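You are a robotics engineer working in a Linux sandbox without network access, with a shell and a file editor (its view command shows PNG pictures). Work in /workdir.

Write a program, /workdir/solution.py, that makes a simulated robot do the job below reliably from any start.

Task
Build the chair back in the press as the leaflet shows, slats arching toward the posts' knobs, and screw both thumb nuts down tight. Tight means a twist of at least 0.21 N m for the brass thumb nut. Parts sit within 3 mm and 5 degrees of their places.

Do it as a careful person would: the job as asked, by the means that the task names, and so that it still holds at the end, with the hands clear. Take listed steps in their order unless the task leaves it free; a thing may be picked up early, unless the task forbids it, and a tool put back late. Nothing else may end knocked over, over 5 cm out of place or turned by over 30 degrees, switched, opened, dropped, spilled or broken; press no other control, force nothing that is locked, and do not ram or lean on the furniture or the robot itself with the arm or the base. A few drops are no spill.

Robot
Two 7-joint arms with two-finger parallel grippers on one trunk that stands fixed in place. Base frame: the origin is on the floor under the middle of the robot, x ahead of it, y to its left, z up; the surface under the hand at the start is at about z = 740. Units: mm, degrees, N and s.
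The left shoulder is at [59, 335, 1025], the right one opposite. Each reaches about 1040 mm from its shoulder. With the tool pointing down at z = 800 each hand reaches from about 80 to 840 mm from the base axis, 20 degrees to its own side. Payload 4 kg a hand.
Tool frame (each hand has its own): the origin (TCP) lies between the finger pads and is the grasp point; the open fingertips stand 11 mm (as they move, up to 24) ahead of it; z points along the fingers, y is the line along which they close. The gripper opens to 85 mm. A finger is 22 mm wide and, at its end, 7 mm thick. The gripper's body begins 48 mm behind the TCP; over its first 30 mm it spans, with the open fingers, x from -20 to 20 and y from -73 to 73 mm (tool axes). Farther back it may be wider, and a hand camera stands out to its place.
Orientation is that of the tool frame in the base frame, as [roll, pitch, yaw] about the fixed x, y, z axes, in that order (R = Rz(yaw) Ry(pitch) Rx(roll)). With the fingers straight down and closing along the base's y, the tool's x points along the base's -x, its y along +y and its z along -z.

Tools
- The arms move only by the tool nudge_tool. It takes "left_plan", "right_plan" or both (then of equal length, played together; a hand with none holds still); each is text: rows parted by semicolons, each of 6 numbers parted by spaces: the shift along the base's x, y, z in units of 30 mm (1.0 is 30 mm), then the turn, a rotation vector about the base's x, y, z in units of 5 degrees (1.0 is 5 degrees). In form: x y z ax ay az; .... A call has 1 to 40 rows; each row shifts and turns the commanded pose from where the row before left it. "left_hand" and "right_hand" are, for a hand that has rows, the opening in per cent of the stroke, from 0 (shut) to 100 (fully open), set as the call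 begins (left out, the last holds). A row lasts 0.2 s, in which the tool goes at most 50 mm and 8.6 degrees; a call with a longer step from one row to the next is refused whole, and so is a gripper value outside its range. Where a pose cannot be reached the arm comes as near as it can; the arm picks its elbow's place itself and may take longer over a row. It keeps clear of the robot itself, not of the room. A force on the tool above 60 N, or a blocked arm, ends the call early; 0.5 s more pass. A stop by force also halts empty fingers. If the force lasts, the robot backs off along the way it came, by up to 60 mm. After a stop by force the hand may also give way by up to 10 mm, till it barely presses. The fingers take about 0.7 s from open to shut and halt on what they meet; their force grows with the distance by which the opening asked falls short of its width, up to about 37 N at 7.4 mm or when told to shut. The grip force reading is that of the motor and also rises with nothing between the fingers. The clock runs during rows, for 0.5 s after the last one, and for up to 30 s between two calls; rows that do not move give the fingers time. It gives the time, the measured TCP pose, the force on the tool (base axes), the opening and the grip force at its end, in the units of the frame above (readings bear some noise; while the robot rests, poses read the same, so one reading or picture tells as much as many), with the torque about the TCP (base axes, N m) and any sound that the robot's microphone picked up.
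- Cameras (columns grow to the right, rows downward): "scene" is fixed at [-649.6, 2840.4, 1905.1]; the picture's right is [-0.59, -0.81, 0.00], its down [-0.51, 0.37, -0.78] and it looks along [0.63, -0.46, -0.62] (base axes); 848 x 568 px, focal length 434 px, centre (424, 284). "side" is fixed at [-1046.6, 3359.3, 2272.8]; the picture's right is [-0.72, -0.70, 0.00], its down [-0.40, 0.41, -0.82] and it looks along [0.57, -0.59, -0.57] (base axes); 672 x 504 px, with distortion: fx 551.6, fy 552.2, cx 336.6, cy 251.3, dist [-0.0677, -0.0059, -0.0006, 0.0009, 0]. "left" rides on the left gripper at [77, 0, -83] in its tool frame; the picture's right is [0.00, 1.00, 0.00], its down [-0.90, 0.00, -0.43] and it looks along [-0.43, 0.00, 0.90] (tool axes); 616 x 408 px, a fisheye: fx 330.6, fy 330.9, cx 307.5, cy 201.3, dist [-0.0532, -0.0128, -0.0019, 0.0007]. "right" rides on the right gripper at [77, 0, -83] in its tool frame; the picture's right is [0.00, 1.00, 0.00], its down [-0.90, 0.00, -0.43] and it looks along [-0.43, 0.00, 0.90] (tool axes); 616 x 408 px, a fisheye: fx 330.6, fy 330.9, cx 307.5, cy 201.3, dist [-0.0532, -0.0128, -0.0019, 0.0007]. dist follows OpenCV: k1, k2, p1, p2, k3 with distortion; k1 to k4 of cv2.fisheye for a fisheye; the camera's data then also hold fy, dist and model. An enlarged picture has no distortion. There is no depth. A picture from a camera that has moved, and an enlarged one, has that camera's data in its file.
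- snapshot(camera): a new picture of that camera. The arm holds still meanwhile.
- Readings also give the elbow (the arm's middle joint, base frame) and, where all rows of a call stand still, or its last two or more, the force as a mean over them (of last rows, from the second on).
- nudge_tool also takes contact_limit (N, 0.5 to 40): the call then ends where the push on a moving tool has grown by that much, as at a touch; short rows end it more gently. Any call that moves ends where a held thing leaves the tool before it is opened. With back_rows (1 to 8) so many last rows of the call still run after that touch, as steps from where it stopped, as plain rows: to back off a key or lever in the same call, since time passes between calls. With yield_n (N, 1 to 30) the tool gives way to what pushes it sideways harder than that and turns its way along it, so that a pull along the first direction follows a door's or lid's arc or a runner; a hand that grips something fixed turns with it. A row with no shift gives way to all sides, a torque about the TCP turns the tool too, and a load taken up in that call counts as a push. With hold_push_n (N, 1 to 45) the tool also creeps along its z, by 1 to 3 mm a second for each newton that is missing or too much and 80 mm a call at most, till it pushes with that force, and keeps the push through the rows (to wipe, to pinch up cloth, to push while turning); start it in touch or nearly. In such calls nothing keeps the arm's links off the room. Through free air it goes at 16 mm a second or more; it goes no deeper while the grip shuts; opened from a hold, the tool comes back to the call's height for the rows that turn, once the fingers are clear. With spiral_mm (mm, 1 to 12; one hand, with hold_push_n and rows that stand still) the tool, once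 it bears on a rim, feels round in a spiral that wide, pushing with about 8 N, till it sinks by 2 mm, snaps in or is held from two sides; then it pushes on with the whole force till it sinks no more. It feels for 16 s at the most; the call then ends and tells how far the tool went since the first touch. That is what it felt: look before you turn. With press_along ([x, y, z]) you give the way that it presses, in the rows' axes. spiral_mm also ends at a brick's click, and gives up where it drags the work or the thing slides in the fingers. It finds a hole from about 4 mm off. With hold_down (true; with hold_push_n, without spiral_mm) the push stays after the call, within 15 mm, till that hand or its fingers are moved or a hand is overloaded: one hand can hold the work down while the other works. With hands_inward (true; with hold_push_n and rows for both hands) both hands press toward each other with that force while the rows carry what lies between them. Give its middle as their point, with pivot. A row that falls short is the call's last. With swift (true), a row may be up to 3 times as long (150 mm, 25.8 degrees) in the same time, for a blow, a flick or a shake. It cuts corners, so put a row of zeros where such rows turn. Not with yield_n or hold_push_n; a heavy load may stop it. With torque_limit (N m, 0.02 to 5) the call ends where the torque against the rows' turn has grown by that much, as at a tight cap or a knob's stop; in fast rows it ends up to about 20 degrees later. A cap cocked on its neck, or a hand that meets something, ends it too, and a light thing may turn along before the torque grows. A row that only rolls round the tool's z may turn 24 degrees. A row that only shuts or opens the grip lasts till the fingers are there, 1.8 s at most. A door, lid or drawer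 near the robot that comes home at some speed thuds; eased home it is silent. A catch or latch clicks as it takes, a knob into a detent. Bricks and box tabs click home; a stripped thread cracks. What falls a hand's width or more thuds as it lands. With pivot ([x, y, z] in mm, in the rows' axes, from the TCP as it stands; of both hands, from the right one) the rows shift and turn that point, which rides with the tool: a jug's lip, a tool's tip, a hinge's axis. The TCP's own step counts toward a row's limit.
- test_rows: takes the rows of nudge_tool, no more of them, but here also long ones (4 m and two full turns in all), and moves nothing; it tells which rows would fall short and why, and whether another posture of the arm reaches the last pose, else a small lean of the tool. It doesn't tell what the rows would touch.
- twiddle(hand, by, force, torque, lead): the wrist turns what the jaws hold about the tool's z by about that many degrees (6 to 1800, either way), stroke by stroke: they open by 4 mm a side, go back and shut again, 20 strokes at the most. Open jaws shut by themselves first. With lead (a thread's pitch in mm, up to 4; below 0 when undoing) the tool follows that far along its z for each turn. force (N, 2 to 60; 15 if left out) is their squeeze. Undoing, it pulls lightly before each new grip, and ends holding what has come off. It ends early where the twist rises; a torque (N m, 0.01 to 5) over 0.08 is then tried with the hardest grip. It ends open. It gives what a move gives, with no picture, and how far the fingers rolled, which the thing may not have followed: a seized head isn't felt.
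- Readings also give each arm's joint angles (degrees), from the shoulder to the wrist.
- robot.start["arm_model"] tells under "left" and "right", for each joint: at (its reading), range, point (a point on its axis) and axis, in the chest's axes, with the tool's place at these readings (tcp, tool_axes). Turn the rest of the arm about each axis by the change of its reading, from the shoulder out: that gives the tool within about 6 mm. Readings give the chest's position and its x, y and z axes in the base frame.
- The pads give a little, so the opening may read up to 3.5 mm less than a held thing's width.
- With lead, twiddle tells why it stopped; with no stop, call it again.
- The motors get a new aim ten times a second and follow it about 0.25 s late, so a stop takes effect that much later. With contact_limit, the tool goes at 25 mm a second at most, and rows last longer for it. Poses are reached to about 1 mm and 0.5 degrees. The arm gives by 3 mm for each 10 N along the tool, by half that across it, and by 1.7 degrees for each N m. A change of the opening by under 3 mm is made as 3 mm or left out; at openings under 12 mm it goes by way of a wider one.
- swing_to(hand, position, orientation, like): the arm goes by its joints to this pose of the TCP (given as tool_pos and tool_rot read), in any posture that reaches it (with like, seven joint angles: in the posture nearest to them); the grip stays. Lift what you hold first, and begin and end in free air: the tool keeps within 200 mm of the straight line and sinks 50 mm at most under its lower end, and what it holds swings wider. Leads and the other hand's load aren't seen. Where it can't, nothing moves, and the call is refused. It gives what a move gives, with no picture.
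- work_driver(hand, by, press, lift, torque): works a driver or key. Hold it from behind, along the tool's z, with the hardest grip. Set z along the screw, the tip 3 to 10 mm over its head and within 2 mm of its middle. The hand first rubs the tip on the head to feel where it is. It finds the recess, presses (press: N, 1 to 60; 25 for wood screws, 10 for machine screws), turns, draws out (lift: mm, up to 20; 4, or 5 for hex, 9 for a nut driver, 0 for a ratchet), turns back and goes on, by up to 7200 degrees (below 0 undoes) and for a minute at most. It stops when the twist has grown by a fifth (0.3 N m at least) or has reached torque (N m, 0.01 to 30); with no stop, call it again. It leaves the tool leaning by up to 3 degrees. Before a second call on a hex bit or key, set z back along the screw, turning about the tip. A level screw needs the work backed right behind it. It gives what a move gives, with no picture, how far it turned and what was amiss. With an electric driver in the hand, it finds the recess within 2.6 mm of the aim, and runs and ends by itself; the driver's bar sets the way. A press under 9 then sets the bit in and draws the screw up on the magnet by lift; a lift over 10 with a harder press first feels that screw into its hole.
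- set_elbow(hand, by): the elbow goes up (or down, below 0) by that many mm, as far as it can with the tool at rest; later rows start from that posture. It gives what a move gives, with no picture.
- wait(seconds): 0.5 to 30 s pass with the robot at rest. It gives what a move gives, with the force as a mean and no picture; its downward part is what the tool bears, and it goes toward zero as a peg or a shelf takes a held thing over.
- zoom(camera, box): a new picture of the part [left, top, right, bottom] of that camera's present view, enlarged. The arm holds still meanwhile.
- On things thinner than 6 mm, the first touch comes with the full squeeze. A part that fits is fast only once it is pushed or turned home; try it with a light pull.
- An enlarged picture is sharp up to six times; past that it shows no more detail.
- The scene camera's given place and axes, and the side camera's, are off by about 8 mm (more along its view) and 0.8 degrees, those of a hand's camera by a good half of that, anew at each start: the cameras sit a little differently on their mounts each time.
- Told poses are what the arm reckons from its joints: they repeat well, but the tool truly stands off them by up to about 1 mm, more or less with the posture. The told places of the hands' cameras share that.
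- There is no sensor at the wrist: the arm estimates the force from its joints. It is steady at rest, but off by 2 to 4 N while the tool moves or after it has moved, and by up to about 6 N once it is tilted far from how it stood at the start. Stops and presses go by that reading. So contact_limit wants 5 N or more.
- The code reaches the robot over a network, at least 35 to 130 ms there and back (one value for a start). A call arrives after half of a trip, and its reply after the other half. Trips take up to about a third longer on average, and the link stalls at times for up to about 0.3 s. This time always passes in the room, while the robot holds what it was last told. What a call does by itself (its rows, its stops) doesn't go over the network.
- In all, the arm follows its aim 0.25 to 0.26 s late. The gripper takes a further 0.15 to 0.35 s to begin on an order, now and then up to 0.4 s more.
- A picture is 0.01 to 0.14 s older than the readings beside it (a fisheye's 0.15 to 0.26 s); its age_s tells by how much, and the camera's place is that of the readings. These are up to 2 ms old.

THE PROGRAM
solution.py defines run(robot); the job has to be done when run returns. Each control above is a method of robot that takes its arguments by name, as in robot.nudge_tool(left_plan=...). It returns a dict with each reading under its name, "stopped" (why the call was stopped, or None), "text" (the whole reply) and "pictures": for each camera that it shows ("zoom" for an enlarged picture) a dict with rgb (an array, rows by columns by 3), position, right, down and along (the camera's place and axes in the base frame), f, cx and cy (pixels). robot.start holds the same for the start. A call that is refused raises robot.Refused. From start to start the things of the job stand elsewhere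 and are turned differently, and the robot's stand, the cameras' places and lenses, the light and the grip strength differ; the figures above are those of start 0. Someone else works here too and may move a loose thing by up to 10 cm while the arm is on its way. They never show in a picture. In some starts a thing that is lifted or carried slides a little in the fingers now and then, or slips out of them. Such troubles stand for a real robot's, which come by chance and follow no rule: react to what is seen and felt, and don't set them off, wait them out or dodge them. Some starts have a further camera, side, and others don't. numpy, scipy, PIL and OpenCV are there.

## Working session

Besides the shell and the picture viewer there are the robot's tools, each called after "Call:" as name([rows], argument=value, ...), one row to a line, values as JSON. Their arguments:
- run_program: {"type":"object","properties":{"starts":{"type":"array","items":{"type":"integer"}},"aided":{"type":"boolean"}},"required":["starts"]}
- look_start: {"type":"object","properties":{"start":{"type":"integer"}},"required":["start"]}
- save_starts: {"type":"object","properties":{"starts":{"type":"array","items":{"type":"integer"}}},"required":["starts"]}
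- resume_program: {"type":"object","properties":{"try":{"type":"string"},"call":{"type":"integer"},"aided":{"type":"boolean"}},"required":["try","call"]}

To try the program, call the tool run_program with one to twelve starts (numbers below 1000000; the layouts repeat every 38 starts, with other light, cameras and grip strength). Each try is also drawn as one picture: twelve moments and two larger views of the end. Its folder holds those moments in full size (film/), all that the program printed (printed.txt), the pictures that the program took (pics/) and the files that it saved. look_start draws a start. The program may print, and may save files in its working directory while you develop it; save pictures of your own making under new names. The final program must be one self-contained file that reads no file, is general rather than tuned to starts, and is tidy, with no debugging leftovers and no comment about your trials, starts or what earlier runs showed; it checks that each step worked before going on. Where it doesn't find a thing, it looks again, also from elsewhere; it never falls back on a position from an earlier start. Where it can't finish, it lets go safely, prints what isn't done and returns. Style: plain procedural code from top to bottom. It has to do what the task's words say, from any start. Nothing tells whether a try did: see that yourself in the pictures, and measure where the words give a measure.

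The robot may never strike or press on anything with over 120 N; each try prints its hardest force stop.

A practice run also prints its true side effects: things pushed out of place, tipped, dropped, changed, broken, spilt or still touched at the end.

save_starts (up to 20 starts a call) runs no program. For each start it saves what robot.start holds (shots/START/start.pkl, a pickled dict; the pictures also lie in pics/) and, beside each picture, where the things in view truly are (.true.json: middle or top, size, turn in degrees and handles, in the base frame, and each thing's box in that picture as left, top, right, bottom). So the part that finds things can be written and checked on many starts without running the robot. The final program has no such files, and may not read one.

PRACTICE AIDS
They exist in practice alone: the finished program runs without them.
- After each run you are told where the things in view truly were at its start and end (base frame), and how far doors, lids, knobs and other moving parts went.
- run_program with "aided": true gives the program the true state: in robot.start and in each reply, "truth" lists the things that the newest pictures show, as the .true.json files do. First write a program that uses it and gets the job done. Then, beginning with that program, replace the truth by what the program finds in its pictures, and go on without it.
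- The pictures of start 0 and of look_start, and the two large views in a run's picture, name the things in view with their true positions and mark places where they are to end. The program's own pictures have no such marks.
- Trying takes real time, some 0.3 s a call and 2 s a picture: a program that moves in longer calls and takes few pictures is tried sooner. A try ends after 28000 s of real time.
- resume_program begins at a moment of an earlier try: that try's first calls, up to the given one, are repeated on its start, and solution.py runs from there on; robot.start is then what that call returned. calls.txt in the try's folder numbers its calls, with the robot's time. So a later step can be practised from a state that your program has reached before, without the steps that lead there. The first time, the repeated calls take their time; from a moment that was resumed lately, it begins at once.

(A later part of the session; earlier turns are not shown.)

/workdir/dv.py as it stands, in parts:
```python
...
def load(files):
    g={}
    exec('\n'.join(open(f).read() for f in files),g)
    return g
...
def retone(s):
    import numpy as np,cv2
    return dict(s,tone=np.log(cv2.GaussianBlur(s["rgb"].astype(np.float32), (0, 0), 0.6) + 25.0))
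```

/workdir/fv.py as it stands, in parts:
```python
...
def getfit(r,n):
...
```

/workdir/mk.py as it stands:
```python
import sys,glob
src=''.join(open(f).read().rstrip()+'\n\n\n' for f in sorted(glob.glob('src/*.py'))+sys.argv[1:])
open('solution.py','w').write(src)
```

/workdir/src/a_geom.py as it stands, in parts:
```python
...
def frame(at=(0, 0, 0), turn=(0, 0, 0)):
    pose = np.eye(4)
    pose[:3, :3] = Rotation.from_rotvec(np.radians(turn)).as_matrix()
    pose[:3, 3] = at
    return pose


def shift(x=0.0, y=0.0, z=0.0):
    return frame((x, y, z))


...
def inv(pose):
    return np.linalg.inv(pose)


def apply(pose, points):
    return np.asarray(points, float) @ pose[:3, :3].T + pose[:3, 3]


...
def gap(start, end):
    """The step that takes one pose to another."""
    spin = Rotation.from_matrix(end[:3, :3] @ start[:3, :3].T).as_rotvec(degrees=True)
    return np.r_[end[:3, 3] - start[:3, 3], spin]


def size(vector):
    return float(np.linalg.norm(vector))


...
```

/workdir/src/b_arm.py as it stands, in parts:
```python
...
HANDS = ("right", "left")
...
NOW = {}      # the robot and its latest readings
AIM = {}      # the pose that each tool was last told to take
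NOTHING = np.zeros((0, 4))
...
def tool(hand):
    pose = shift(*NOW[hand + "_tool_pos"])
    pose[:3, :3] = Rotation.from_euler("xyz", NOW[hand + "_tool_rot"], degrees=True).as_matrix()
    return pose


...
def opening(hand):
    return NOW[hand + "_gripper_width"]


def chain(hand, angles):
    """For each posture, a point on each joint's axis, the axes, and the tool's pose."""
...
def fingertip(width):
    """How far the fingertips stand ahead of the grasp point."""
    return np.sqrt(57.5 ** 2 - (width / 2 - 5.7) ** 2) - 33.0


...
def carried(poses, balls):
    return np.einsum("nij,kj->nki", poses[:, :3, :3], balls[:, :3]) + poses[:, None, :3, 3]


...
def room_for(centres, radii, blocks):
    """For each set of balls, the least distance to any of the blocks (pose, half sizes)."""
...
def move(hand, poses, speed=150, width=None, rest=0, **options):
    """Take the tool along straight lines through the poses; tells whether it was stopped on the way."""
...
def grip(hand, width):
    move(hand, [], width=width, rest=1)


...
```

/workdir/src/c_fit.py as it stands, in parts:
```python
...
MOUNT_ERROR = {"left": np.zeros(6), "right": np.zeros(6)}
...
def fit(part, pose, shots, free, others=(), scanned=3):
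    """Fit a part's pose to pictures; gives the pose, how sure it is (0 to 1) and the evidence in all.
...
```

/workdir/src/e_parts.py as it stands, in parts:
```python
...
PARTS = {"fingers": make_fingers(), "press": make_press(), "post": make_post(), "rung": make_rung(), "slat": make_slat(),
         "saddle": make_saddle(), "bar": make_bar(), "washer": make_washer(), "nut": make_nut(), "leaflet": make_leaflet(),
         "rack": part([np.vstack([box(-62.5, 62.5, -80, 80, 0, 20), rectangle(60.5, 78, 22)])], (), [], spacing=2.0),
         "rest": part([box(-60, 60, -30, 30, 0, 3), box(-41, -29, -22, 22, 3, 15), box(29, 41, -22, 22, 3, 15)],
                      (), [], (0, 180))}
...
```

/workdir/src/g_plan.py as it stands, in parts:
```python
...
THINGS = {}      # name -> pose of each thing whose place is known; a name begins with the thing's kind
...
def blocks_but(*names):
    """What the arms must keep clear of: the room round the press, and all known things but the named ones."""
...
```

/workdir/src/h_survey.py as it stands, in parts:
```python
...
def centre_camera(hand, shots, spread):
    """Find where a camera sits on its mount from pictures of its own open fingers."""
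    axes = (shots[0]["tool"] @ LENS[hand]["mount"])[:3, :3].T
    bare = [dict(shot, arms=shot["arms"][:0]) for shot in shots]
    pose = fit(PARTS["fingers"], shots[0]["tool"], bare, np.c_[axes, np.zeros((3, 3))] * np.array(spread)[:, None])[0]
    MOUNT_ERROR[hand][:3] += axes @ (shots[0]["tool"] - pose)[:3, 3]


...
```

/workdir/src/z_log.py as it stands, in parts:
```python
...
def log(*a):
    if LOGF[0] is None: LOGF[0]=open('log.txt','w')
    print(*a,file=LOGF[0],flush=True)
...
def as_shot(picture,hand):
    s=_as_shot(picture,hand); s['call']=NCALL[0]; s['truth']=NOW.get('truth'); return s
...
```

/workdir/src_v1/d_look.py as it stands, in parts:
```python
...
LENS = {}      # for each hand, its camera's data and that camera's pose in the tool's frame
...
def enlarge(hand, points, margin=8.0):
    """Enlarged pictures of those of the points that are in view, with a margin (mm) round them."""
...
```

View /workdir/v/a.png

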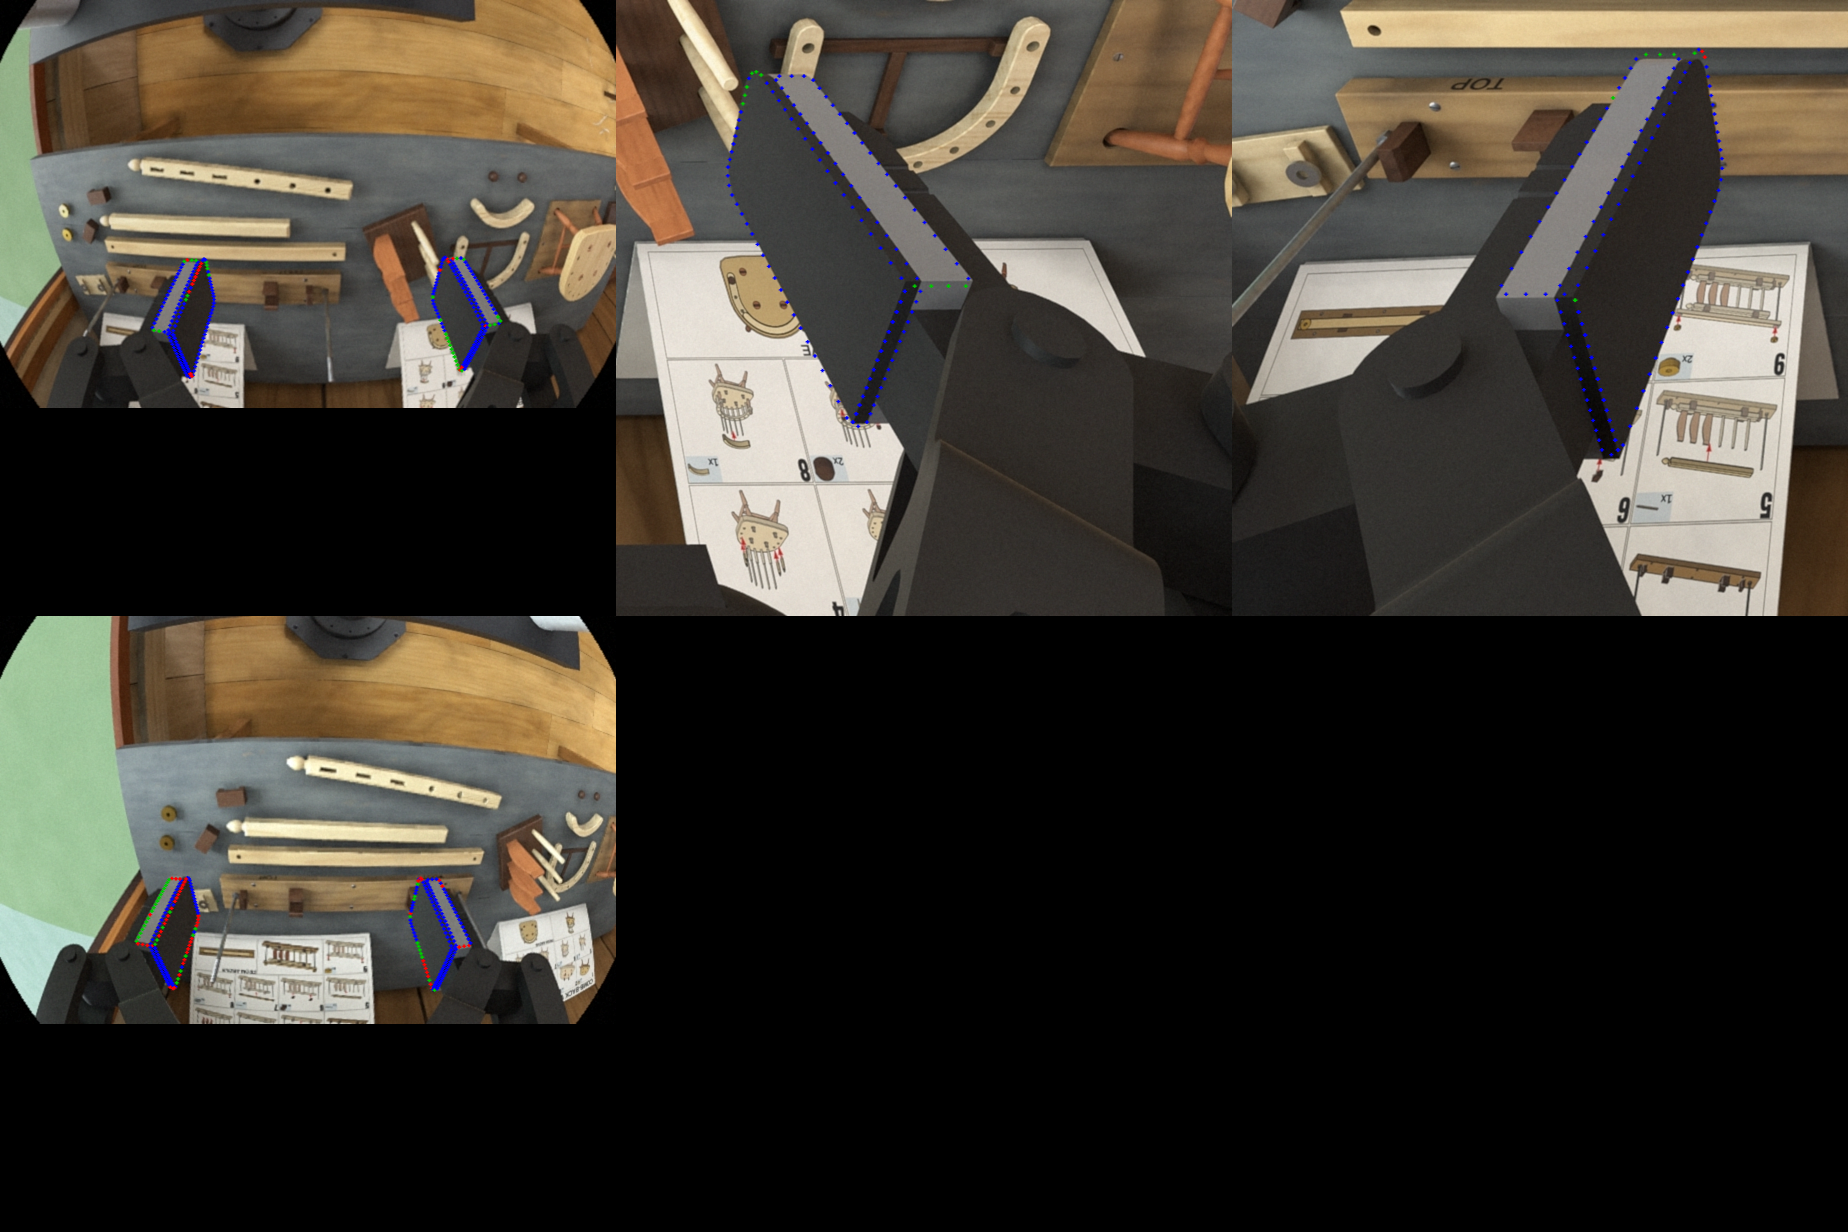

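```bash
cd /workdir && cat > t6.py <<'EOF'
from fv import *
import re,sys
for s in sys.argv[1:]:
    seen=set(); out=[]
    for l in open(f'runs/036_start{s}/log.txt'):
        m=re.match(r'  fit(\d+) measure_hold (\w+ ?\d?) ([lr]+) sure',l)
        if m and m[2] not in seen:
            seen.add(m[2]); F=getfit(f'36:{s}',m[1])
            free=np.array(F['free']); own=F['shots'][0]['hand']
            sh=[x for x in F['shots'] if x['hand']==own]
            y=free[-1]/0.5
            r0=fit(F['part'],F['pose'],sh,free,F['others'])
            f2=np.array([y*4,free[0],free[1],*free[2:-1]])
            r=fit(F['part'],F['pose'],sh,f2,F['others'])
            out.append('%s%s %+.1f(%+d)'%(m[2][:2],own[0],gap(F['pose'],r[0])[:3]@y[:3],r[2]-r0[2]))
    print(s,' '.join(out))
EOF
python3 t6.py 60 61 62 63 64 65 66 67 68 69 70 71
```

```text
60 por -0.1(+0) rul -0.0(+0) rul -0.3(+0) rul -0.0(+2) sll +0.1(-4) sll -0.4(+0) sll +0.1(+0) pol -0.2(+0) sal -0.0(+0) sar +0.0(+0) bar -0.4(+3) wal +0.8(+2) war +0.0(+0) nul -0.0(+0) nur -0.3(+0)
61 por -0.4(+0) rul +1.4(+7) rul +1.3(+19) rul +0.9(+8) sll +1.2(-28) slr -0.5(+8) slr -0.3(+0) por -0.4(+0) sar -0.7(+4) sar -0.6(+5) bar -0.2(+0) war -0.4(+0) war -0.5(+0) nur -0.1(+0) nur -0.6(+0)
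62 pol +0.9(+0) rul +0.5(+2) rul +0.9(+26) rul +1.0(+28) sll +0.7(+3) sll +0.8(+15) sll +0.8(+7) pol +0.7(+0) sal +0.6(+10) sar -0.5(+0) bar -0.6(+12) war -0.6(+1) war -0.7(+1) nul +0.2(+0) nur -0.6(+0)
63 pol +0.9(+0) rul +1.1(+60) rul +1.0(+23) rul +1.4(+48) slr +0.0(+19) sll +1.3(+30) sll +1.1(+17) por -0.4(+0) sal +1.3(+16) sar -0.4(+1) bar -1.0(+5) wal +1.2(+27) war -0.2(+0) nul +1.5(+40) nur -0.3(+0)
64 pol +1.3(+2) rul +1.0(-3) rul +0.9(+51) rul +1.1(+59) sll +1.5(-2) sll +0.8(+12) sll +0.4(+4) pol +1.2(+1) sal +1.2(+0) sar -0.5(+2) bar +0.2(+0) wal +1.5(+29) war -0.3(+0) nul +1.3(+30) nur +0.0(+0)
65 pol -1.2(+1) rul -1.2(+11) rul -1.4(+34) rul -1.3(+51) slr +0.5(-5) sll -1.4(-15) sll -1.5(+23) pol -1.3(+11) sal -1.9(+42) sar +0.6(+4) bal -1.1(-5)
66 por +0.2(+0) rul +1.9(+6) rul +1.7(+35) rul +1.3(+5) sll +2.0(+15) sll +2.0(+0) sll +0.9(+4) por -0.1(+0) sal +2.2(+15) sar -0.2(+0) bar -0.1(+0) war -0.0(+0) war -0.3(+0) nul +1.8(+48) nur +0.0(+0)
67 por +0.1(+0) rul -0.3(+1) rul -0.3(+5) rul -0.9(+0) sll -1.2(+14) sll -1.1(+32) sll -1.0(+65) pol -1.4(+1) sal -1.6(+17) sar +0.4(+0) bal -1.5(+29) war +0.4(+0) war +0.2(+0) nur +0.3(+0) nur +0.3(+0)
68 por +0.1(+0) rul -0.2(+0) rul -0.4(+0) rul -0.2(+2) slr +0.4(+0) slr -0.1(-6) sll +0.4(+13) por -0.1(+0) sar -0.1(+0) sar -0.1(+0) bal -0.1(+0) wal +0.0(+0) war +0.1(+0) nur +0.1(+0) nur -0.2(+0)
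69 por -0.2(+0) rul -1.1(+22) rul -1.0(+19) rul -1.1(+45) sll -1.1(+5) sll -1.3(+12) sll -1.1(+8) pol -1.3(+0) sar -0.3(+0) sar +0.1(+0) bal -1.3(+3) wal -1.4(+20) war -0.3(-1) nul -1.4(+36) nur -0.3(+0)
70 por -0.4(+0) rul +1.1(+59) rul +1.2(+46) rul +0.9(+25) slr -0.3(-1) slr -0.2(-2) slr -0.2(+0) por -0.1(+0) sar -0.3(+0) sar +0.0(-1) bar -0.2(+0) war -0.4(+0) war -0.1(+0) nur -0.4(+0) nur -0.4(+0)
71 por -0.3(+0) rul -1.2(+6) rul -1.5(+15) rul -1.7(+48) slr -0.7(+10) slr -0.6(+0) slr -0.2(+0) por -0.3(+0) sar -1.0(+4) sar -0.9(+10) bar +0.1(+0)
```

```bash
cd /workdir && cat > t7.py <<'EOF'
from fv import *
st=pickle.load(open(sorted(glob.glob('runs/036_start71/state4*.pkl'))[0],'rb'))
print(sorted(glob.glob('runs/036_start71/state4*.pkl')))
NOW.update(st['NOW']); THINGS.update(st['THINGS'])
W=[[62, 72, 62, 65, -21, 84, -108],[41, 34, 31, 50, -19, 110, -5],[1, 33, -1, 60, -38, 83, 90],[2, 59, -1, 22, -38, 94, 82]]
bar=frame((533.5,-151.3,750),(0,0,84.7))
t0=shift(534.7,-141.1,767.4); t0[:3,:3]=Rotation.from_euler('xyz',[179.8,-39.9,-95.2],degrees=True).as_matrix()
held=inv(t0)@bar
balls=np.c_[apply(held,PARTS['bar']['balls'][:,:3]),PARTS['bar']['balls'][:,3]]
for a,b in zip(W,W[1:]):
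    ang=np.linspace(a,b,13); P=chain('right',ang)[2]
    for p,r in zip(P,room_for(carried(P,balls),balls[:,3],blocks_but('bar'))):
        print(p[:3,3].round(), apply(p@held,[(260,0,0),(-260,0,0)]).round().tolist(), round(r))
    print()
print({k:v[:3,3].round().tolist() for k,v in THINGS.items()})
EOF
python3 t7.py; sed -n 460,470p runs/036_start71/calls.txt | cut -c1-300; ls runs/036_start71 | grep -v -E 'fit|shot|state'
```

```text
['runs/036_start71/state415.pkl', 'runs/036_start71/state487.pkl']
[ 541. -146.  822.] [[560.0, 103.0, 803.0], [521.0, -415.0, 806.0]] 48
[ 537. -135.  835.] [[530.0, 115.0, 834.0], [540.0, -404.0, 801.0]] 46
[ 534. -125.  851.] [[501.0, 123.0, 871.0], [560.0, -388.0, 795.0]] 40
[ 530. -115.  870.] [[472.0, 124.0, 914.0], [580.0, -369.0, 789.0]] 34
[ 527. -106.  891.] [[446.0, 120.0, 960.0], [599.0, -345.0, 784.0]] 30
[524. -98. 914.] [[420.0, 109.0, 1009.0], [616.0, -316.0, 781.0]] 28
[520. -92. 939.] [[397.0, 91.0, 1059.0], [631.0, -283.0, 782.0]] 27
[516. -87. 966.] [[377.0, 66.0, 1107.0], [642.0, -247.0, 788.0]] 25
[511. -83. 995.] [[358.0, 35.0, 1153.0], [651.0, -208.0, 798.0]] 17
[ 506.  -82. 1024.] [[343.0, -1.0, 1196.0], [654.0, -167.0, 815.0]] 32
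[ 499.  -82. 1055.] [[330.0, -41.0, 1235.0], [653.0, -126.0, 837.0]] 38
[ 491.  -83. 1086.] [[320.0, -84.0, 1270.0], [647.0, -86.0, 865.0]] 44
[ 481.  -87. 1118.] [[314.0, -128.0, 1299.0], [635.0, -47.0, 898.0]] 45

[ 481.  -87. 1118.] [[314.0, -128.0, 1299.0], [635.0, -47.0, 898.0]] 45
[ 493.  -88. 1112.] [[332.0, -163.0, 1288.0], [640.0, -14.0, 897.0]] 38
[ 504.  -89. 1106.] [[352.0, -195.0, 1274.0], [644.0, 18.0, 901.0]] 29
[ 516.  -90. 1102.] [[373.0, -225.0, 1257.0], [647.0, 48.0, 909.0]] 20
[ 527.  -91. 1100.] [[395.0, -253.0, 1238.0], [648.0, 74.0, 922.0]] 18
[ 539.  -93. 1098.] [[419.0, -277.0, 1218.0], [648.0, 97.0, 939.0]] 27
[ 550.  -95. 1097.] [[444.0, -299.0, 1197.0], [648.0, 116.0, 959.0]] 34
[ 562.  -98. 1098.] [[470.0, -317.0, 1177.0], [647.0, 131.0, 981.0]] 42
[ 574. -101. 1100.] [[497.0, -333.0, 1158.0], [645.0, 142.0, 1005.0]] 42
[ 586. -105. 1103.] [[525.0, -345.0, 1141.0], [643.0, 149.0, 1029.0]] 53
[ 598. -110. 1108.] [[554.0, -356.0, 1126.0], [640.0, 152.0, 1052.0]] 60
[ 610. -116. 1113.] [[582.0, -365.0, 1115.0], [637.0, 151.0, 1075.0]] 60
[ 621. -122. 1120.] [[611.0, -372.0, 1108.0], [634.0, 147.0, 1096.0]] 60

[ 621. -122. 1120.] [[611.0, -372.0, 1108.0], [634.0, 147.0, 1096.0]] 60
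[ 634. -121. 1117.] [[624.0, -371.0, 1105.0], [646.0, 149.0, 1093.0]] 60
[ 646. -120. 1113.] [[637.0, -369.0, 1101.0], [658.0, 150.0, 1090.0]] 60
[ 658. -118. 1109.] [[649.0, -368.0, 1096.0], [669.0, 151.0, 1086.0]] 60
[ 669. -117. 1104.] [[660.0, -367.0, 1091.0], [679.0, 153.0, 1082.0]] 60
[ 679. -116. 1099.] [[671.0, -366.0, 1086.0], [689.0, 154.0, 1077.0]] 60
[ 689. -115. 1093.] [[682.0, -365.0, 1080.0], [699.0, 155.0, 1071.0]] 60
[ 699. -114. 1087.] [[692.0, -364.0, 1074.0], [708.0, 156.0, 1065.0]] 60
[ 708. -113. 1081.] [[701.0, -362.0, 1067.0], [717.0, 157.0, 1059.0]] 57
[ 716. -112. 1074.] [[710.0, -362.0, 1060.0], [725.0, 158.0, 1052.0]] 51
[ 724. -111. 1066.] [[718.0, -361.0, 1053.0], [732.0, 159.0, 1045.0]] 45
[ 732. -110. 1059.] [[726.0, -360.0, 1045.0], [739.0, 160.0, 1037.0]] 40
[ 739. -109. 1050.] [[733.0, -359.0, 1037.0], [745.0, 161.0, 1028.0]] 36

{'press': [703.0, -91.0, 740.0], 'leaflet': [812.0, -266.0, 740.0], 'rack': [518.0, 300.0, 740.0], 'nut 1': [730.0, -385.0, 748.0], 'post 1': [703.0, -98.0, 782.0], 'rung 2': [703.0, -51.0, 851.0], 'rung 1': [703.0, 9.0, 851.0], 'rung 0': [703.0, 69.0, 851.0], 'slat 0': [703.0, -236.0, 851.0], 'slat 1': [703.0, -176.0, 851.0], 'slat 2': [703.0, -116.0, 851.0], 'post 0': [703.0, -98.0, 920.0], 'saddle 0': [703.0, 39.0, 934.0], 'rest': [657.0, -471.0, 740.0], 'washer 0': [656.0, -436.0, 756.0], 'washer 1': [658.0, -506.0, 756.0], 'nut 0': [455.0, -334.0, 748.0], 'saddle 1': [703.0, -206.0, 934.0]}
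460 626.1 s zoom
461 626.2 s zoom
462 627.4 s nudge_tool
463 629.8 s nudge_tool
464 631.5 s nudge_tool
465 632.8 s nudge_tool
466 640.1 s swing_to
467 645.7 s swing_to
468 648.1 s swing_to
469 648.9 s nudge_tool
470 651.1 s swing_to
calls.txt
film
film.png
log.txt
pics
printed.txt
solution.py
```

```bash
cd /workdir && for s in 64 66; do echo ---- $s; grep -n -B22 -A14 -m1 'go raised' runs/036_start$s/log.txt | cut -c1-220; done
```

```text
---- 64
488-  fit118 still_there saddle 0 l sure 0.87 ev 46 moved [-0.8  1.   0.   0.   0.  -0.1] -> (507.8 -258.6 752.0 y-8.9 t0.0) true saddle d[-1.2  0.4  0. ] y171.0 t0 [0.1s]
489-   #295 416s nudge l [512.2, -229.2, 816.9] [180.0, -29.9, -98.7] F [0.5, 1.3, -0.9] T [-0.23, 0.1, 0.0] w 43.5 J [24, 64, -39, 62, 13, 43, 51]  
490-   #296 417s nudge l [512.3, -229.2, 817.1] [180.0, -30.0, -99.2] F [-0.1, 1.5, -0.8] T [-0.21, 0.14, -0.01] w 43.5 J [24, 64, -39, 61, 13, 44, 51]  
491-   #297 418s nudge l [512.6, -230.4, 817.1] [179.9, -29.9, -99.2] F [0.0, 1.5, -1.1] T [-0.29, 0.09, -0.08] w 43.5 J [24, 64, -39, 61, 13, 44, 51]  
492-   #298 420s nudge l [509.3, -252.5, 778.1] [179.9, -29.9, -99.2] F [0.0, 2.1, 0.1] T [-0.47, 0.08, 0.08] w 43.5 J [27, 69, -38, 58, 14, 42, 51] {'contact_limit': 10} 
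493-   #299 422s nudge l [509.4, -252.1, 777.9] [179.9, -29.9, -98.8] F [0.1, 1.7, -0.7] T [-0.47, 0.07, 0.06] w 27.9 J [27, 68, -38, 58, 14, 41, 51] {'left_hand': 0.0} 
494-   #300 424s nudge l [509.9, -252.0, 827.7] [179.9, -29.9, -98.8] F [0.3, 1.1, -0.9] T [-0.28, 0.05, -0.09] w 27.9 J [27, 64, -39, 57, 13, 46, 50]  
495- take  [22.6s]
496- route left 2 [0.3s]
497-   #301 427s swing l [567.1, -108.8, 1138.4] [-164.9, -25.9, -66.6] F [1.6, -0.4, -0.9] T [-0.06, 0.28, 0.01] w 27.9 J [35, 29, -13, 58, 13, 63, 14]  
498-   #302 430s swing l [663.2, 139.4, 1001.9] [-179.8, -30.0, -0.1] F [1.9, 0.4, -0.3] T [-0.16, 0.32, 0.06] w 27.9 J [35, 28, 19, 85, 1, 38, -21]  
499-   #303 431s nudge l [663.6, 139.0, 1002.5] [-179.8, -30.0, -0.1] F [1.8, 0.5, -0.3] T [-0.17, 0.31, 0.05] w 27.9 J [35, 28, 19, 85, 1, 38, -21]  
500- go left [9.6s]
501-  fit119 bearings  l sure 0.69 ev 31 moved [-1.7  1.2  0.1  0.   0.   0.1] -> (701.1 140.7 922.1 y0.1 t0.0)  [0.1s]
502-  fit120 measure_hold saddle 0 l sure 0.65 ev 39 moved [ 0.1 -0.3  1.4 -0.1 -1.5 -0. ] -> (670.5 138.8 978.2 y-90.0 t1.5) true saddle d[-0.5 -0.2  1.2] y-90.0 t0 [0.1s]
503-  fit121 measure_hold saddle 0 l sure 0.69 ev 39 moved [ 0.8 -0.2  3.  -0.1 -9.5 -0.1] -> (671.2 138.8 979.8 y-90.1 t9.5) true saddle d[ 0.2 -0.2  2.8] y-90.0 t0 [0.1s]
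504-   #305 433s nudge l [694.7, 139.5, 976.2] [-179.8, -28.7, 0.0] F [0.0, 0.4, 0.0] T [-0.27, 0.1, 0.09] w 27.9 J [31, 34, 17, 80, 0, 39, -18]  
505-   #306 435s nudge l [695.6, 139.4, 959.7] [180.0, -29.0, 0.0] F [0.7, 0.7, 5.0] T [-0.24, 0.25, 0.07] w 27.9 J [31, 35, 17, 82, -1, 36, -19] {'contact_limit': 9} 
506-  fit122 measure_hold saddle 0 l sure 0.68 ev 34 moved [ 1.5 -0.2  3.8 -0.1  0.3 -0. ] -> (703.6 138.9 939.1 y-90.0 t0.2) true saddle d[ 1.6 -0.1  5.1] y-90.0 t1 [0.0s]
507-  fit123 measure_hold saddle 0 l sure 0.56 ev 29 moved [ 2.6  0.   7.1  0.   2.4 -0. ] -> (704.6 139.2 942.4 y-90.0 t1.9) true saddle d[2.6 0.2 8.4] y-90.0 t1 [0.0s]
508- sits saddle 0 False [ 2.5 -0.5  4.9 -0.2 -0.2 -0.1] [0.0s]
509-   #308 436s nudge l [694.6, 139.0, 976.8] [-179.8, -28.7, -0.1] F [-0.1, 0.9, -2.1] T [-0.15, -0.05, 0.06] w 27.9 J [32, 34, 19, 80, -2, 39, -18]  
510:  !! go raised Trouble('cannot reach there for the saddle')
511-  !! put raised Trouble('cannot reach there for the saddle')
512-  !! build raised Trouble('cannot reach there for the saddle')
513-   #309 437s nudge l [694.3, 139.4, 1026.7] [-179.8, -28.7, 0.0] F [-0.3, 1.6, -2.0] T [-0.27, -0.06, 0.07] w 27.9 J [32, 31, 19, 74, -1, 47, -17]  
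514-  !! go raised Trouble('cannot reach there for the saddle')
515-  !! set_down raised Trouble('cannot reach there for the saddle')
516-   #310 441s nudge l [695.1, 138.8, 960.0] [-179.8, -28.8, 0.0] F [0.0, 0.6, 0.3] T [-0.19, 0.0, 0.21] w 27.9 J [32, 35, 18, 81, -2, 37, -18] {'contact_limit': 6} STOP stopped in row 16 (left hand): the force on the 
517-   #311 442s nudge l [694.9, 139.7, 960.0] [-179.8, -28.8, 0.0] F [0.1, -0.4, -0.3] T [-0.04, 0.0, 0.25] w 43.5 J [32, 35, 18, 81, -2, 36, -18] {'left_hand': 51.76} 
518-   #312 444s nudge l [661.3, 138.8, 1021.0] [-179.8, -28.8, 0.0] F [1.3, 0.4, -2.4] T [-0.16, 0.08, 0.07] w 43.5 J [35, 28, 20, 82, 0, 43, -20]  
519- free_hand  [10.2s]
520-=== 8 built, at call 312 clock 444 real 713 missing ['saddle 0']
521- route right 1 [0.0s]
522-   #313 445s swing r [322.1, -329.0, 1271.3] [-179.9, -30.2, 0.0] F [-0.5, -3.1, -1.1] T [0.42, -0.37, 0.37] w 85.1 J [0, -25, 0, 90, 0, 84, 0]  
523-   #314 446s nudge r [322.1, -329.0, 1271.3] [-179.9, -30.2, 0.0] F [-0.7, -3.1, -1.1] T [0.42, -0.39, 0.37] w 85.1 J [0, -25, 0, 90, 0, 84, 0]  
524- route left 1 [0.0s]
---- 66
488-   #301 415s nudge l [433.4, -305.9, 828.2] [179.7, -29.8, -89.3] F [1.9, -1.9, 0.6] T [0.52, 0.36, -0.52] w 28.0 J [39, 58, -28, 66, 10, 34, 32]  
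489- take  [14.9s]
490- route right 2 [0.2s]
491-   #302 420s swing r [469.6, -243.7, 1311.2] [174.9, -33.2, 31.0] F [2.0, 1.8, -0.8] T [-0.21, 0.04, -0.25] w 44.8 J [2, -4, -2, 71, -9, 81, 23]  
492-   #303 421s swing r [321.7, -328.8, 1271.0] [-179.9, -29.9, 0.0] F [1.5, 2.0, 0.8] T [-0.27, 0.09, -0.19] w 44.8 J [0, -24, 0, 89, 0, 85, 0]  
493-   #304 422s nudge r [322.2, -328.7, 1271.1] [-180.0, -29.8, 0.1] F [1.7, 2.1, 0.6] T [-0.27, 0.11, -0.21] w 44.8 J [0, -24, 0, 89, 0, 85, 0]  
494- route left 2 [0.2s]
495-   #305 425s swing l [585.4, -100.8, 1068.8] [-166.9, -24.3, -56.2] F [0.3, -1.7, 0.1] T [0.44, 0.21, -0.2] w 28.0 J [37, 33, -9, 63, 15, 58, 3]  
496-   #306 427s swing l [663.9, 140.9, 1002.8] [179.9, -30.2, 0.1] F [-0.2, -0.1, 0.1] T [0.07, -0.11, -0.19] w 28.0 J [36, 28, 21, 86, 0, 38, -20]  
497-   #307 428s nudge l [664.1, 140.6, 1002.7] [-180.0, -30.2, 0.0] F [0.0, 0.1, 0.2] T [0.06, -0.08, -0.19] w 28.0 J [36, 28, 21, 86, 0, 38, -20]  
498- go left [14.2s]
499-  fit120 bearings  l sure 0.60 ev 23 moved [-0.6 -0.3  0.   0.   0.   0. ] -> (702.0 139.8 922.0 y0.0 t0.0)  [0.1s]
500-  fit121 measure_hold saddle 0 l sure 0.62 ev 21 moved [-1.6 -0.  -1.8 -0.   0.6 -0. ] -> (669.4 140.6 975.2 y-90.0 t0.4) true saddle d[-0.6  0.6 -1.8] y-90.0 t1 [0.0s]
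501-  fit122 measure_hold saddle 0 l sure 0.62 ev 21 moved [-1.3 -0.  -1.4 -0.  -1.3 -0. ] -> (669.7 140.6 975.5 y-90.0 t1.5) true saddle d[-0.3  0.6 -1.5] y-90.0 t1 [0.0s]
502-   #309 429s nudge l [696.6, 140.7, 979.4] [179.7, -30.5, 0.1] F [0.4, -1.4, 0.3] T [0.38, 0.09, -0.22] w 28.0 J [33, 33, 19, 82, -2, 36, -18]  
503-   #310 430s nudge l [695.9, 139.8, 980.0] [-179.8, -30.8, -0.1] F [0.5, -1.8, 1.0] T [0.46, 0.19, -0.11] w 28.0 J [33, 33, 20, 82, -1, 36, -18]  
504-   #311 431s nudge l [696.9, 140.7, 978.8] [-179.8, -30.8, -0.1] F [0.6, -2.1, 1.5] T [0.43, 0.19, 0.02] w 28.0 J [33, 33, 19, 82, -1, 36, -18]  
505-   #312 433s nudge l [696.6, 139.9, 959.8] [-179.8, -30.8, -0.1] F [0.2, -1.4, 2.2] T [0.31, 0.07, -0.11] w 28.0 J [33, 34, 19, 84, -1, 33, -18] {'contact_limit': 9} 
506-  fit123 measure_hold saddle 0 l sure 0.59 ev 18 moved [ 0.6 -0.   0.5 -0.  -0.4 -0. ] -> (702.8 140.0 932.8 y-90.1 t0.6) true saddle d[-0.2  1.  -1.2] y-90.0 t1 [0.0s]
507-  fit124 measure_hold saddle 0 l sure 0.67 ev 34 moved [-0.3 -0.3  9.5 -0.1 -2.6 -0.1] -> (701.9 139.7 941.8 y-90.1 t2.8) true saddle d[-1.1  0.7  7.8] y-90.0 t1 [0.0s]
508- sits saddle 0 False [-0.1 -0.4  7.8  0.1 -2.8 -0.1] [0.0s]
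509-   #314 434s nudge l [696.7, 140.1, 979.5] [-179.8, -30.8, -0.1] F [1.2, -0.9, -0.5] T [0.33, 0.02, -0.24] w 28.0 J [33, 33, 19, 82, -1, 36, -18]  
510:  !! go raised Trouble('cannot reach there for the saddle')
511-  !! put raised Trouble('cannot reach there for the saddle')
512-  !! build raised Trouble('cannot reach there for the saddle')
513-   #315 436s nudge l [696.5, 140.0, 1029.7] [-179.8, -30.8, -0.1] F [0.2, -0.4, -0.1] T [0.23, -0.16, -0.29] w 28.0 J [33, 31, 20, 76, 0, 44, -18]  
514-  !! go raised Trouble('cannot reach there for the saddle')
515-  !! set_down raised Trouble('cannot reach there for the saddle')
516-   #316 440s nudge l [697.3, 140.1, 959.9] [-179.9, -31.2, -0.1] F [0.8, -1.6, 0.4] T [0.36, 0.04, -0.04] w 28.0 J [33, 34, 19, 84, -1, 32, -19] {'contact_limit': 6} STOP stopped in row 17 (left hand): the force on t
517-   #317 441s nudge l [696.5, 140.0, 960.0] [-180.0, -30.5, 0.0] F [0.4, -2.5, -1.2] T [0.51, -0.04, -0.06] w 43.6 J [32, 34, 19, 83, -1, 33, -18] {'left_hand': 51.76} 
518-   #318 442s nudge l [660.5, 140.0, 1019.2] [-180.0, -30.5, -0.1] F [0.0, -0.4, 0.6] T [0.25, 0.04, -0.34] w 43.6 J [36, 27, 20, 85, 1, 40, -20]  
519- free_hand  [10.3s]
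520-=== 8 built, at call 318 clock 442 real 724 missing ['saddle 0']
521- route left 1 [0.0s]
522-   #319 444s swing l [599.1, 125.4, 1068.2] [167.6, -24.9, 7.9] F [-0.1, -1.3, 0.3] T [0.25, 0.01, -0.23] w 43.6 J [32, 18, 16, 87, -7, 47, -19]  
523-   #320 444s nudge l [599.2, 125.4, 1067.7] [167.6, -24.7, 7.8] F [0.3, -1.6, -0.1] T [0.35, 0.05, -0.19] w 43.6 J [32, 18, 16, 87, -7, 47, -19]  
524-   #321 446s nudge l [599.3, 125.6, 1067.4] [167.6, -24.7, 7.8] F [0.1, -1.5, -0.1] T [0.32, 0.02, -0.19] w 85.2 J [32, 18, 16, 87, -7, 47, -19] {'left_hand': 100.0} 
```

```bash
cd /workdir && cat > t8.py <<'EOF'
from fv import *
import re,sys
for s in sys.argv[1:]:
    seen=set(); out=[]
    for l in open(f'runs/036_start{s}/log.txt'):
        m=re.match(r'  fit(\d+) measure_hold (\w+ ?\d?) ([lr]+) sure',l)
        if m and m[2] not in seen:
            seen.add(m[2]); F=getfit(f'36:{s}',m[1])
            free=np.array(F['free']); own=F['shots'][0]['hand']
            if own!='left' or not m[2].startswith(('rung','nut','wash','sad')): continue
            sh=[x for x in F['shots'] if x['hand']==own]
            y=free[-1]/0.5
            f2=np.array([y*4,free[0],free[1],*free[2:-1]])
            r=fit(F['part'],F['pose'],sh,f2,F['others'])
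            tr=[t['centre'] for x in F['shots'] for t in x['truth']]
            c=min(tr,key=lambda c:size(c-F['pose'][:3,3]))
            out.append('%s seen %+.1f true %+.1f |'%(m[2][:2],gap(F['pose'],r[0])[:3]@y[:3],(c-F['pose'][:3,3])@y[:3]))
    print(s,' '.join(out))
EOF
python3 t8.py 61 62 63 64 65 66 67 69 70 71
```

```text
61 ru seen +1.4 true -2.4 | ru seen +1.3 true -1.5 | ru seen +0.9 true -1.7 |
62 ru seen +0.5 true -0.0 | ru seen +0.9 true +0.2 | ru seen +1.0 true +0.4 | sa seen +0.6 true -0.3 | nu seen +0.2 true -0.4 |
63 ru seen +1.1 true -0.7 | ru seen +1.0 true -0.1 | ru seen +1.4 true +0.0 | sa seen +1.3 true -0.4 | wa seen +1.2 true +0.3 | nu seen +1.5 true -0.1 |
64 ru seen +1.0 true -0.4 | ru seen +0.9 true -0.6 | ru seen +1.1 true -0.2 | sa seen +1.2 true +0.1 | wa seen +1.5 true +0.7 | nu seen +1.3 true +0.2 |
65 ru seen -1.2 true +0.5 | ru seen -1.4 true -0.3 | ru seen -1.3 true +0.4 | sa seen -1.9 true -0.5 |
66 ru seen +1.9 true -0.9 | ru seen +1.7 true +0.2 | ru seen +1.3 true -0.1 | sa seen +2.2 true +0.6 | nu seen +1.8 true +0.4 |
67 ru seen -0.3 true -0.2 | ru seen -0.3 true -0.3 | ru seen -0.9 true -0.9 | sa seen -1.6 true -0.3 |
69 ru seen -1.1 true -0.2 | ru seen -1.0 true -0.1 | ru seen -1.1 true +0.5 | wa seen -1.4 true -0.4 | nu seen -1.4 true -0.4 |
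70 ru seen +1.1 true -1.2 | ru seen +1.2 true -0.9 | ru seen +0.9 true -1.7 |
71 ru seen -1.2 true +0.5 | ru seen -1.5 true -0.7 | ru seen -1.7 true -0.0 |
```

```bash
cd /workdir && ls runs/036_start66/pics | head -40; ls runs/036_start66/pics | wc -l; cat runs/036_start66/pics/$(ls runs/036_start66/pics | grep json | head -1); cat dv.py | head -40
```

```text
000_left.json
000_left.png
000_right.json
000_right.png
000_scene.json
000_scene.png
000_side.json
000_side.png
001_zoom.json
001_zoom.png
002_zoom.json
002_zoom.png
003_zoom.json
003_zoom.png
004_zoom.json
004_zoom.png
009_right.json
009_right.png
010_zoom.json
010_zoom.png
013_right.json
013_right.png
014_zoom.json
014_zoom.png
015_zoom.json
015_zoom.png
019_left.json
019_left.png
020_zoom.json
020_zoom.png
023_left.json
023_left.png
024_zoom.json
024_zoom.png
028_left.json
028_left.png
029_zoom.json
029_zoom.png
030_zoom.json
030_zoom.png
358
{"position": [348.0, 174.5, 1198.7], "right": [0.0024, 1.0, 0.0003], "down": [0.9027, -0.0023, 0.4302], "along": [0.4302, -0.0008, -0.9027], "f": 330.6, "cx": 307.5, "cy": 201.3, "fy": 330.9, "dist": [-0.0532, -0.0128, -0.0019, 0.0007], "model": "fisheye", "age_s": 0.169}import pickle,glob,sys,os
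def load(files):
    g={}
    exec('\n'.join(open(f).read() for f in files),g)
    return g
def draw(g,shot,things,sc=1,others=(),gam=.8):
    import numpy as np,cv2
    im=(255*(shot['rgb'][...,::-1]/255.)**gam).astype(np.uint8)
    im=cv2.resize(im,None,fx=sc,fy=sc,interpolation=cv2.INTER_CUBIC)
    for k,(part,pose) in enumerate(things):
        idx=g['visible_edges'](part,pose,shot,[t for j,t in enumerate(things) if j!=k]+list(others))[0]
        uv=(g['project'](shot,g['apply'](pose,part['points'][idx]))+.5)*sc-.5
        for u in uv: cv2.circle(im,(int(u[0]*16),int(u[1]*16)),int(12*max(1,sc*.6)),(255,0,0) if k%2==0 else (0,200,0),-1,cv2.LINE_AA,4)
    return im
def sheet(ims,cols,name='v/a.png',sc=1):
    import numpy as np,cv2
    h=max(i.shape[0] for i in ims); w=max(i.shape[1] for i in ims)
    ims=[np.pad(i,((0,h-i.shape[0]),(0,w-i.shape[1]),(0,0))) for i in ims]
    while len(ims)%cols: ims.append(ims[0]*0)
    m=np.vstack([np.hstack(ims[i:i+cols]) for i in range(0,len(ims),cols)])
    if sc!=1: m=cv2.resize(m,None,fx=sc,fy=sc,interpolation=cv2.INTER_AREA)
    cv2.imwrite(name,m)
def env():
    return load(sorted(f for f in glob.glob('src/*.py') if 'z_log' not in f)+['devtruth.py'])
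def retone(s):
    import numpy as np,cv2
    return dict(s,tone=np.log(cv2.GaussianBlur(s["rgb"].astype(np.float32), (0, 0), 0.6) + 25.0))
```

```bash
cd /workdir && cat > t9.py <<'EOF'
from fv import *
import json,re,sys
from PIL import Image
for s in sys.argv[1:]:
    d=f'runs/036_start{s}'
    st=pickle.load(open(sorted(glob.glob(d+'/state*.pkl'))[0],'rb'))
    MOUNT_ERROR.update(st['MOUNT_ERROR'])
    clock={int(l.split()[0]):float(l.split()[1]) for l in open(d+'/calls.txt') if l[0].isdigit()}
    for hand in ('left','right'):
        out=[]
        for f in sorted(glob.glob(d+f'/pics/*_{hand}.json')):
            p=json.load(open(f)); p['rgb']=np.array(Image.open(f[:-4]+'png').convert('RGB'))
            told=shift(*p['position']); told[:3,:3]=Rotation.from_matrix(np.array([p['right'],p['down'],p['along']]).T).as_matrix()
            T=told@inv(st['LENS'][hand]['mount'])
            sh=retone(dict(p,hand=hand,told=told,size=(616,408),arms=NOTHING))
            axes=told[:3,:3].T
            r=fit(PARTS['fingers'],T,[sh],np.c_[axes,np.zeros((3,3))]*4)
            n=int(f.split('/')[-1].split('_')[0])
            out.append('%ds %s'%(clock.get(n,0),(axes@(r[0]-T)[:3,3]).round(1).tolist()))
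        print(s,hand,' '.join(out))
EOF
python3 t9.py 66 65 67 64 71 | cut -c1-700
```

```text
66 left 0s [-0.1, -0.1, -0.2] 13s [-0.1, -0.0, -0.2] 19s [-0.1, -0.1, -0.2] 21s [-0.1, -0.1, -0.3]
66 right 0s [-0.3, -0.1, 0.0] 5s [-0.3, -0.1, -0.0] 7s [-0.3, -0.2, 0.0] 25s [-0.3, -0.0, 0.1] 39s [-0.2, -0.2, 0.1]
65 left 0s [-0.2, -0.3, -0.1] 10s [-0.1, -0.3, -0.0] 17s [-0.2, -0.3, -0.0] 20s [-0.2, -0.3, -0.0] 1224s [-0.1, -0.3, -0.1] 1277s [-0.1, -0.3, -0.1] 1335s [-0.1, -0.4, -0.1] 1341s [-0.1, -0.4, -0.1] 1348s [-0.1, -0.3, -0.0] 1413s [-0.1, -0.3, 0.0] 1419s [-0.1, -0.3, -0.1] 1426s [-0.1, -0.3, -0.0] 1434s [-0.1, -0.3, -0.0] 1531s [-0.1, -0.3, -0.0] 1539s [-0.1, -0.4, -0.0] 1546s [-0.1, -0.4, -0.1] 1670s [-0.1, -0.3, -0.1] 1671s [-0.1, -0.4, 0.0] 1671s [-0.1, -0.4, -0.1] 1675s [-0.1, -0.3, -0.1] 1715s [-0.1, -0.3, -0.1] 636s [-0.2, -0.3, -0.1] 667s [-0.1, -0.2, -0.0] 680s [-0.1, -0.3, -0.0] 691s [-0.1, -0.2, -0.0] 739s [-0.1, -0.2, -0.1] 779s [-0.1, -0.3, -0.1] 789s [-0.1, -0.3, -0.0] 795s [-0.1
65 right 0s [-0.3, -0.1, 0.2] 4s [-0.3, -0.1, 0.1] 7s [-0.3, -0.1, 0.1] 24s [-0.3, -0.0, 0.2] 1161s [-0.3, -0.1, 0.1] 1177s [-0.3, -0.1, 0.2] 1194s [-0.3, -0.1, 0.2] 1204s [-0.3, -0.1, 0.2] 1249s [-0.3, -0.1, 0.1] 1267s [-0.3, -0.1, 0.1] 1296s [-0.3, -0.1, 0.2] 1391s [-0.3, -0.0, 0.1] 1393s [-0.3, -0.1, 0.1] 1404s [-0.3, -0.1, 0.1] 1462s [-0.3, -0.1, 0.1] 1482s [-0.2, -0.1, 0.1] 1488s [-0.3, -0.1, 0.1] 1512s [-0.3, -0.1, 0.2] 1521s [-0.3, -0.1, 0.1] 1567s [-0.3, -0.1, 0.1] 1581s [-0.3, -0.1, 0.1] 1654s [-0.3, -0.0, 0.1] 1776s [-0.3, -0.1, 0.1] 1792s [-0.3, -0.1, 0.2] 0s [-0.3, -0.1, 0.1] 650s [-0.3, -0.1, 0.2] 701s [-0.3, -0.1, 0.1] 715s [-0.3, -0.1, 0.1] 756s [-0.3, -0.1, 0.2] 816s [-0.2, -
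67 left 0s [-0.0, -0.1, -0.3] 10s [0.0, -0.1, -0.2] 18s [0.0, -0.1, -0.2] 20s [0.0, -0.1, -0.2] 42s [0.0, -0.1, -0.2] 55s [-0.0, -0.1, -0.3] 62s [0.0, -0.1, -0.2] 92s [0.0, -0.1, -0.3] 100s [0.1, -0.1, -0.3] 109s [0.0, -0.1, -0.3] 142s [0.0, -0.1, -0.3] 146s [0.1, -0.1, -0.2] 165s [0.1, -0.1, -0.2] 171s [0.1, -0.1, -0.3] 907s [0.0, -0.1, -0.3]
67 right 0s [-0.1, -0.0, -0.1] 4s [-0.1, -0.1, -0.1] 7s [-0.1, -0.0, -0.1] 25s [-0.1, -0.0, -0.1] 36s [-0.1, -0.0, -0.1] 38s [-0.1, -0.0, -0.1] 69s [-0.1, 0.0, -0.1] 82s [-0.1, -0.0, -0.1] 87s [-0.1, -0.1, -0.1] 120s [-0.0, -0.1, -0.1] 129s [-0.1, -0.1, -0.1] 133s [-0.1, -0.0, -0.1] 151s [-0.1, -0.0, -0.2] 182s [-0.0, -0.0, -0.1] 195s [-0.1, -0.1, -0.1] 209s [-0.0, -0.1, -0.1] 893s [-0.0, -0.0, -0.1] 915s [-0.1, -0.1, -0.1] 927s [-0.1, -0.0, -0.1] 1152s [-0.0, -0.1, -0.3]
64 left 0s [-0.2, -0.1, -0.1] 10s [-0.2, -0.1, -0.1] 19s [-0.2, -0.1, -0.1] 24s [-0.2, -0.1, -0.1] 52s [-0.2, -0.1, -0.1] 570s [-0.2, -0.1, -0.1]
64 right 0s [-0.1, -0.3, -0.2] 4s [-0.1, -0.3, -0.1] 7s [-0.1, -0.3, -0.2] 25s [-0.1, -0.3, -0.2] 568s [0.1, -0.4, -0.4] 581s [0.0, -0.4, -0.3]
71 left 0s [-0.4, -0.1, -0.2] 10s [-0.3, -0.1, -0.1] 18s [-0.3, -0.1, -0.1] 20s [-0.3, -0.1, -0.1] 778s [-0.3, -0.0, 0.1] 0s [-0.2, -0.1, 0.1] 0s [-0.3, -0.1, 0.0]
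71 right 0s [-0.3, -0.2, 0.2] 4s [-0.3, -0.2, 0.2] 7s [-0.4, -0.2, 0.2] 26s [-0.4, -0.2, 0.2] 41s [-0.3, -0.2, 0.2] 555s [-0.3, -0.1, 0.7] 648s [-0.3, -0.2, 0.0] 716s [-0.3, -0.2, 0.0] 748s [-0.4, -0.2, 0.1] 797s [-0.3, -0.2, 0.1] 815s [-0.3, -0.2, 0.1] 849s [-0.3, -0.2, 0.0] 0s [-0.3, -0.2, 0.1]
```

```bash
cd /workdir && cat > x3.py <<'EOF'
def run(robot):
    NOW.update(robot.start, robot=robot)
    F=PARTS['fingers']
    for hand in HANDS:
        shot = as_shot(NOW["robot"].start["pictures"][hand], hand)
        AIM[hand], LENS[hand] = tool(hand), dict(shot, mount=inv(tool(hand)) @ shot["told"])
        centre_camera(hand, [shot], (9, 9, 14))
        out=[]
        for w in (85,75,60,45,30,15,0,30,60,85):
            grip(hand,w); move(hand,[],rest=3)
            W=opening(hand); res=[]
            for side in (1,-1):
                keep=F['points'][:,1]*side>0
                part={k:(v[keep] if k in('points','along','one','two','sharp') else v) for k,v in F.items()}
                pose=tool(hand)@shift(y=side*(W-85.3)/2,z=fingertip(W)-fingertip(85.3))
                sh=[dict(s,arms=NOTHING) for s in enlarge(hand,apply(pose,part['points']),6)]
                ax=tool(hand)[:3,:3].T
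                r=fit(part,pose,sh,np.c_[ax[[1,2,0]],np.zeros((3,3))]*np.array([[3],[2],[0.5]]))
                res.append((ax@(r[0]-pose)[:3,3],r[1]))
            out.append('w%.0f mid%+.2f half%+.2f dz%+.1f/%+.1f s%.1f'%(W,(res[0][0][1]+res[1][0][1])/2,(res[0][0][1]-res[1][0][1])/2,res[0][0][2],res[1][0][2],min(res[0][1],res[1][1])))
        print(hand,MOUNT_ERROR[hand][:3],'\n  '+'\n  '.join(out))
EOF
python3 mk.py x3.py
```

```text
(no output)
```

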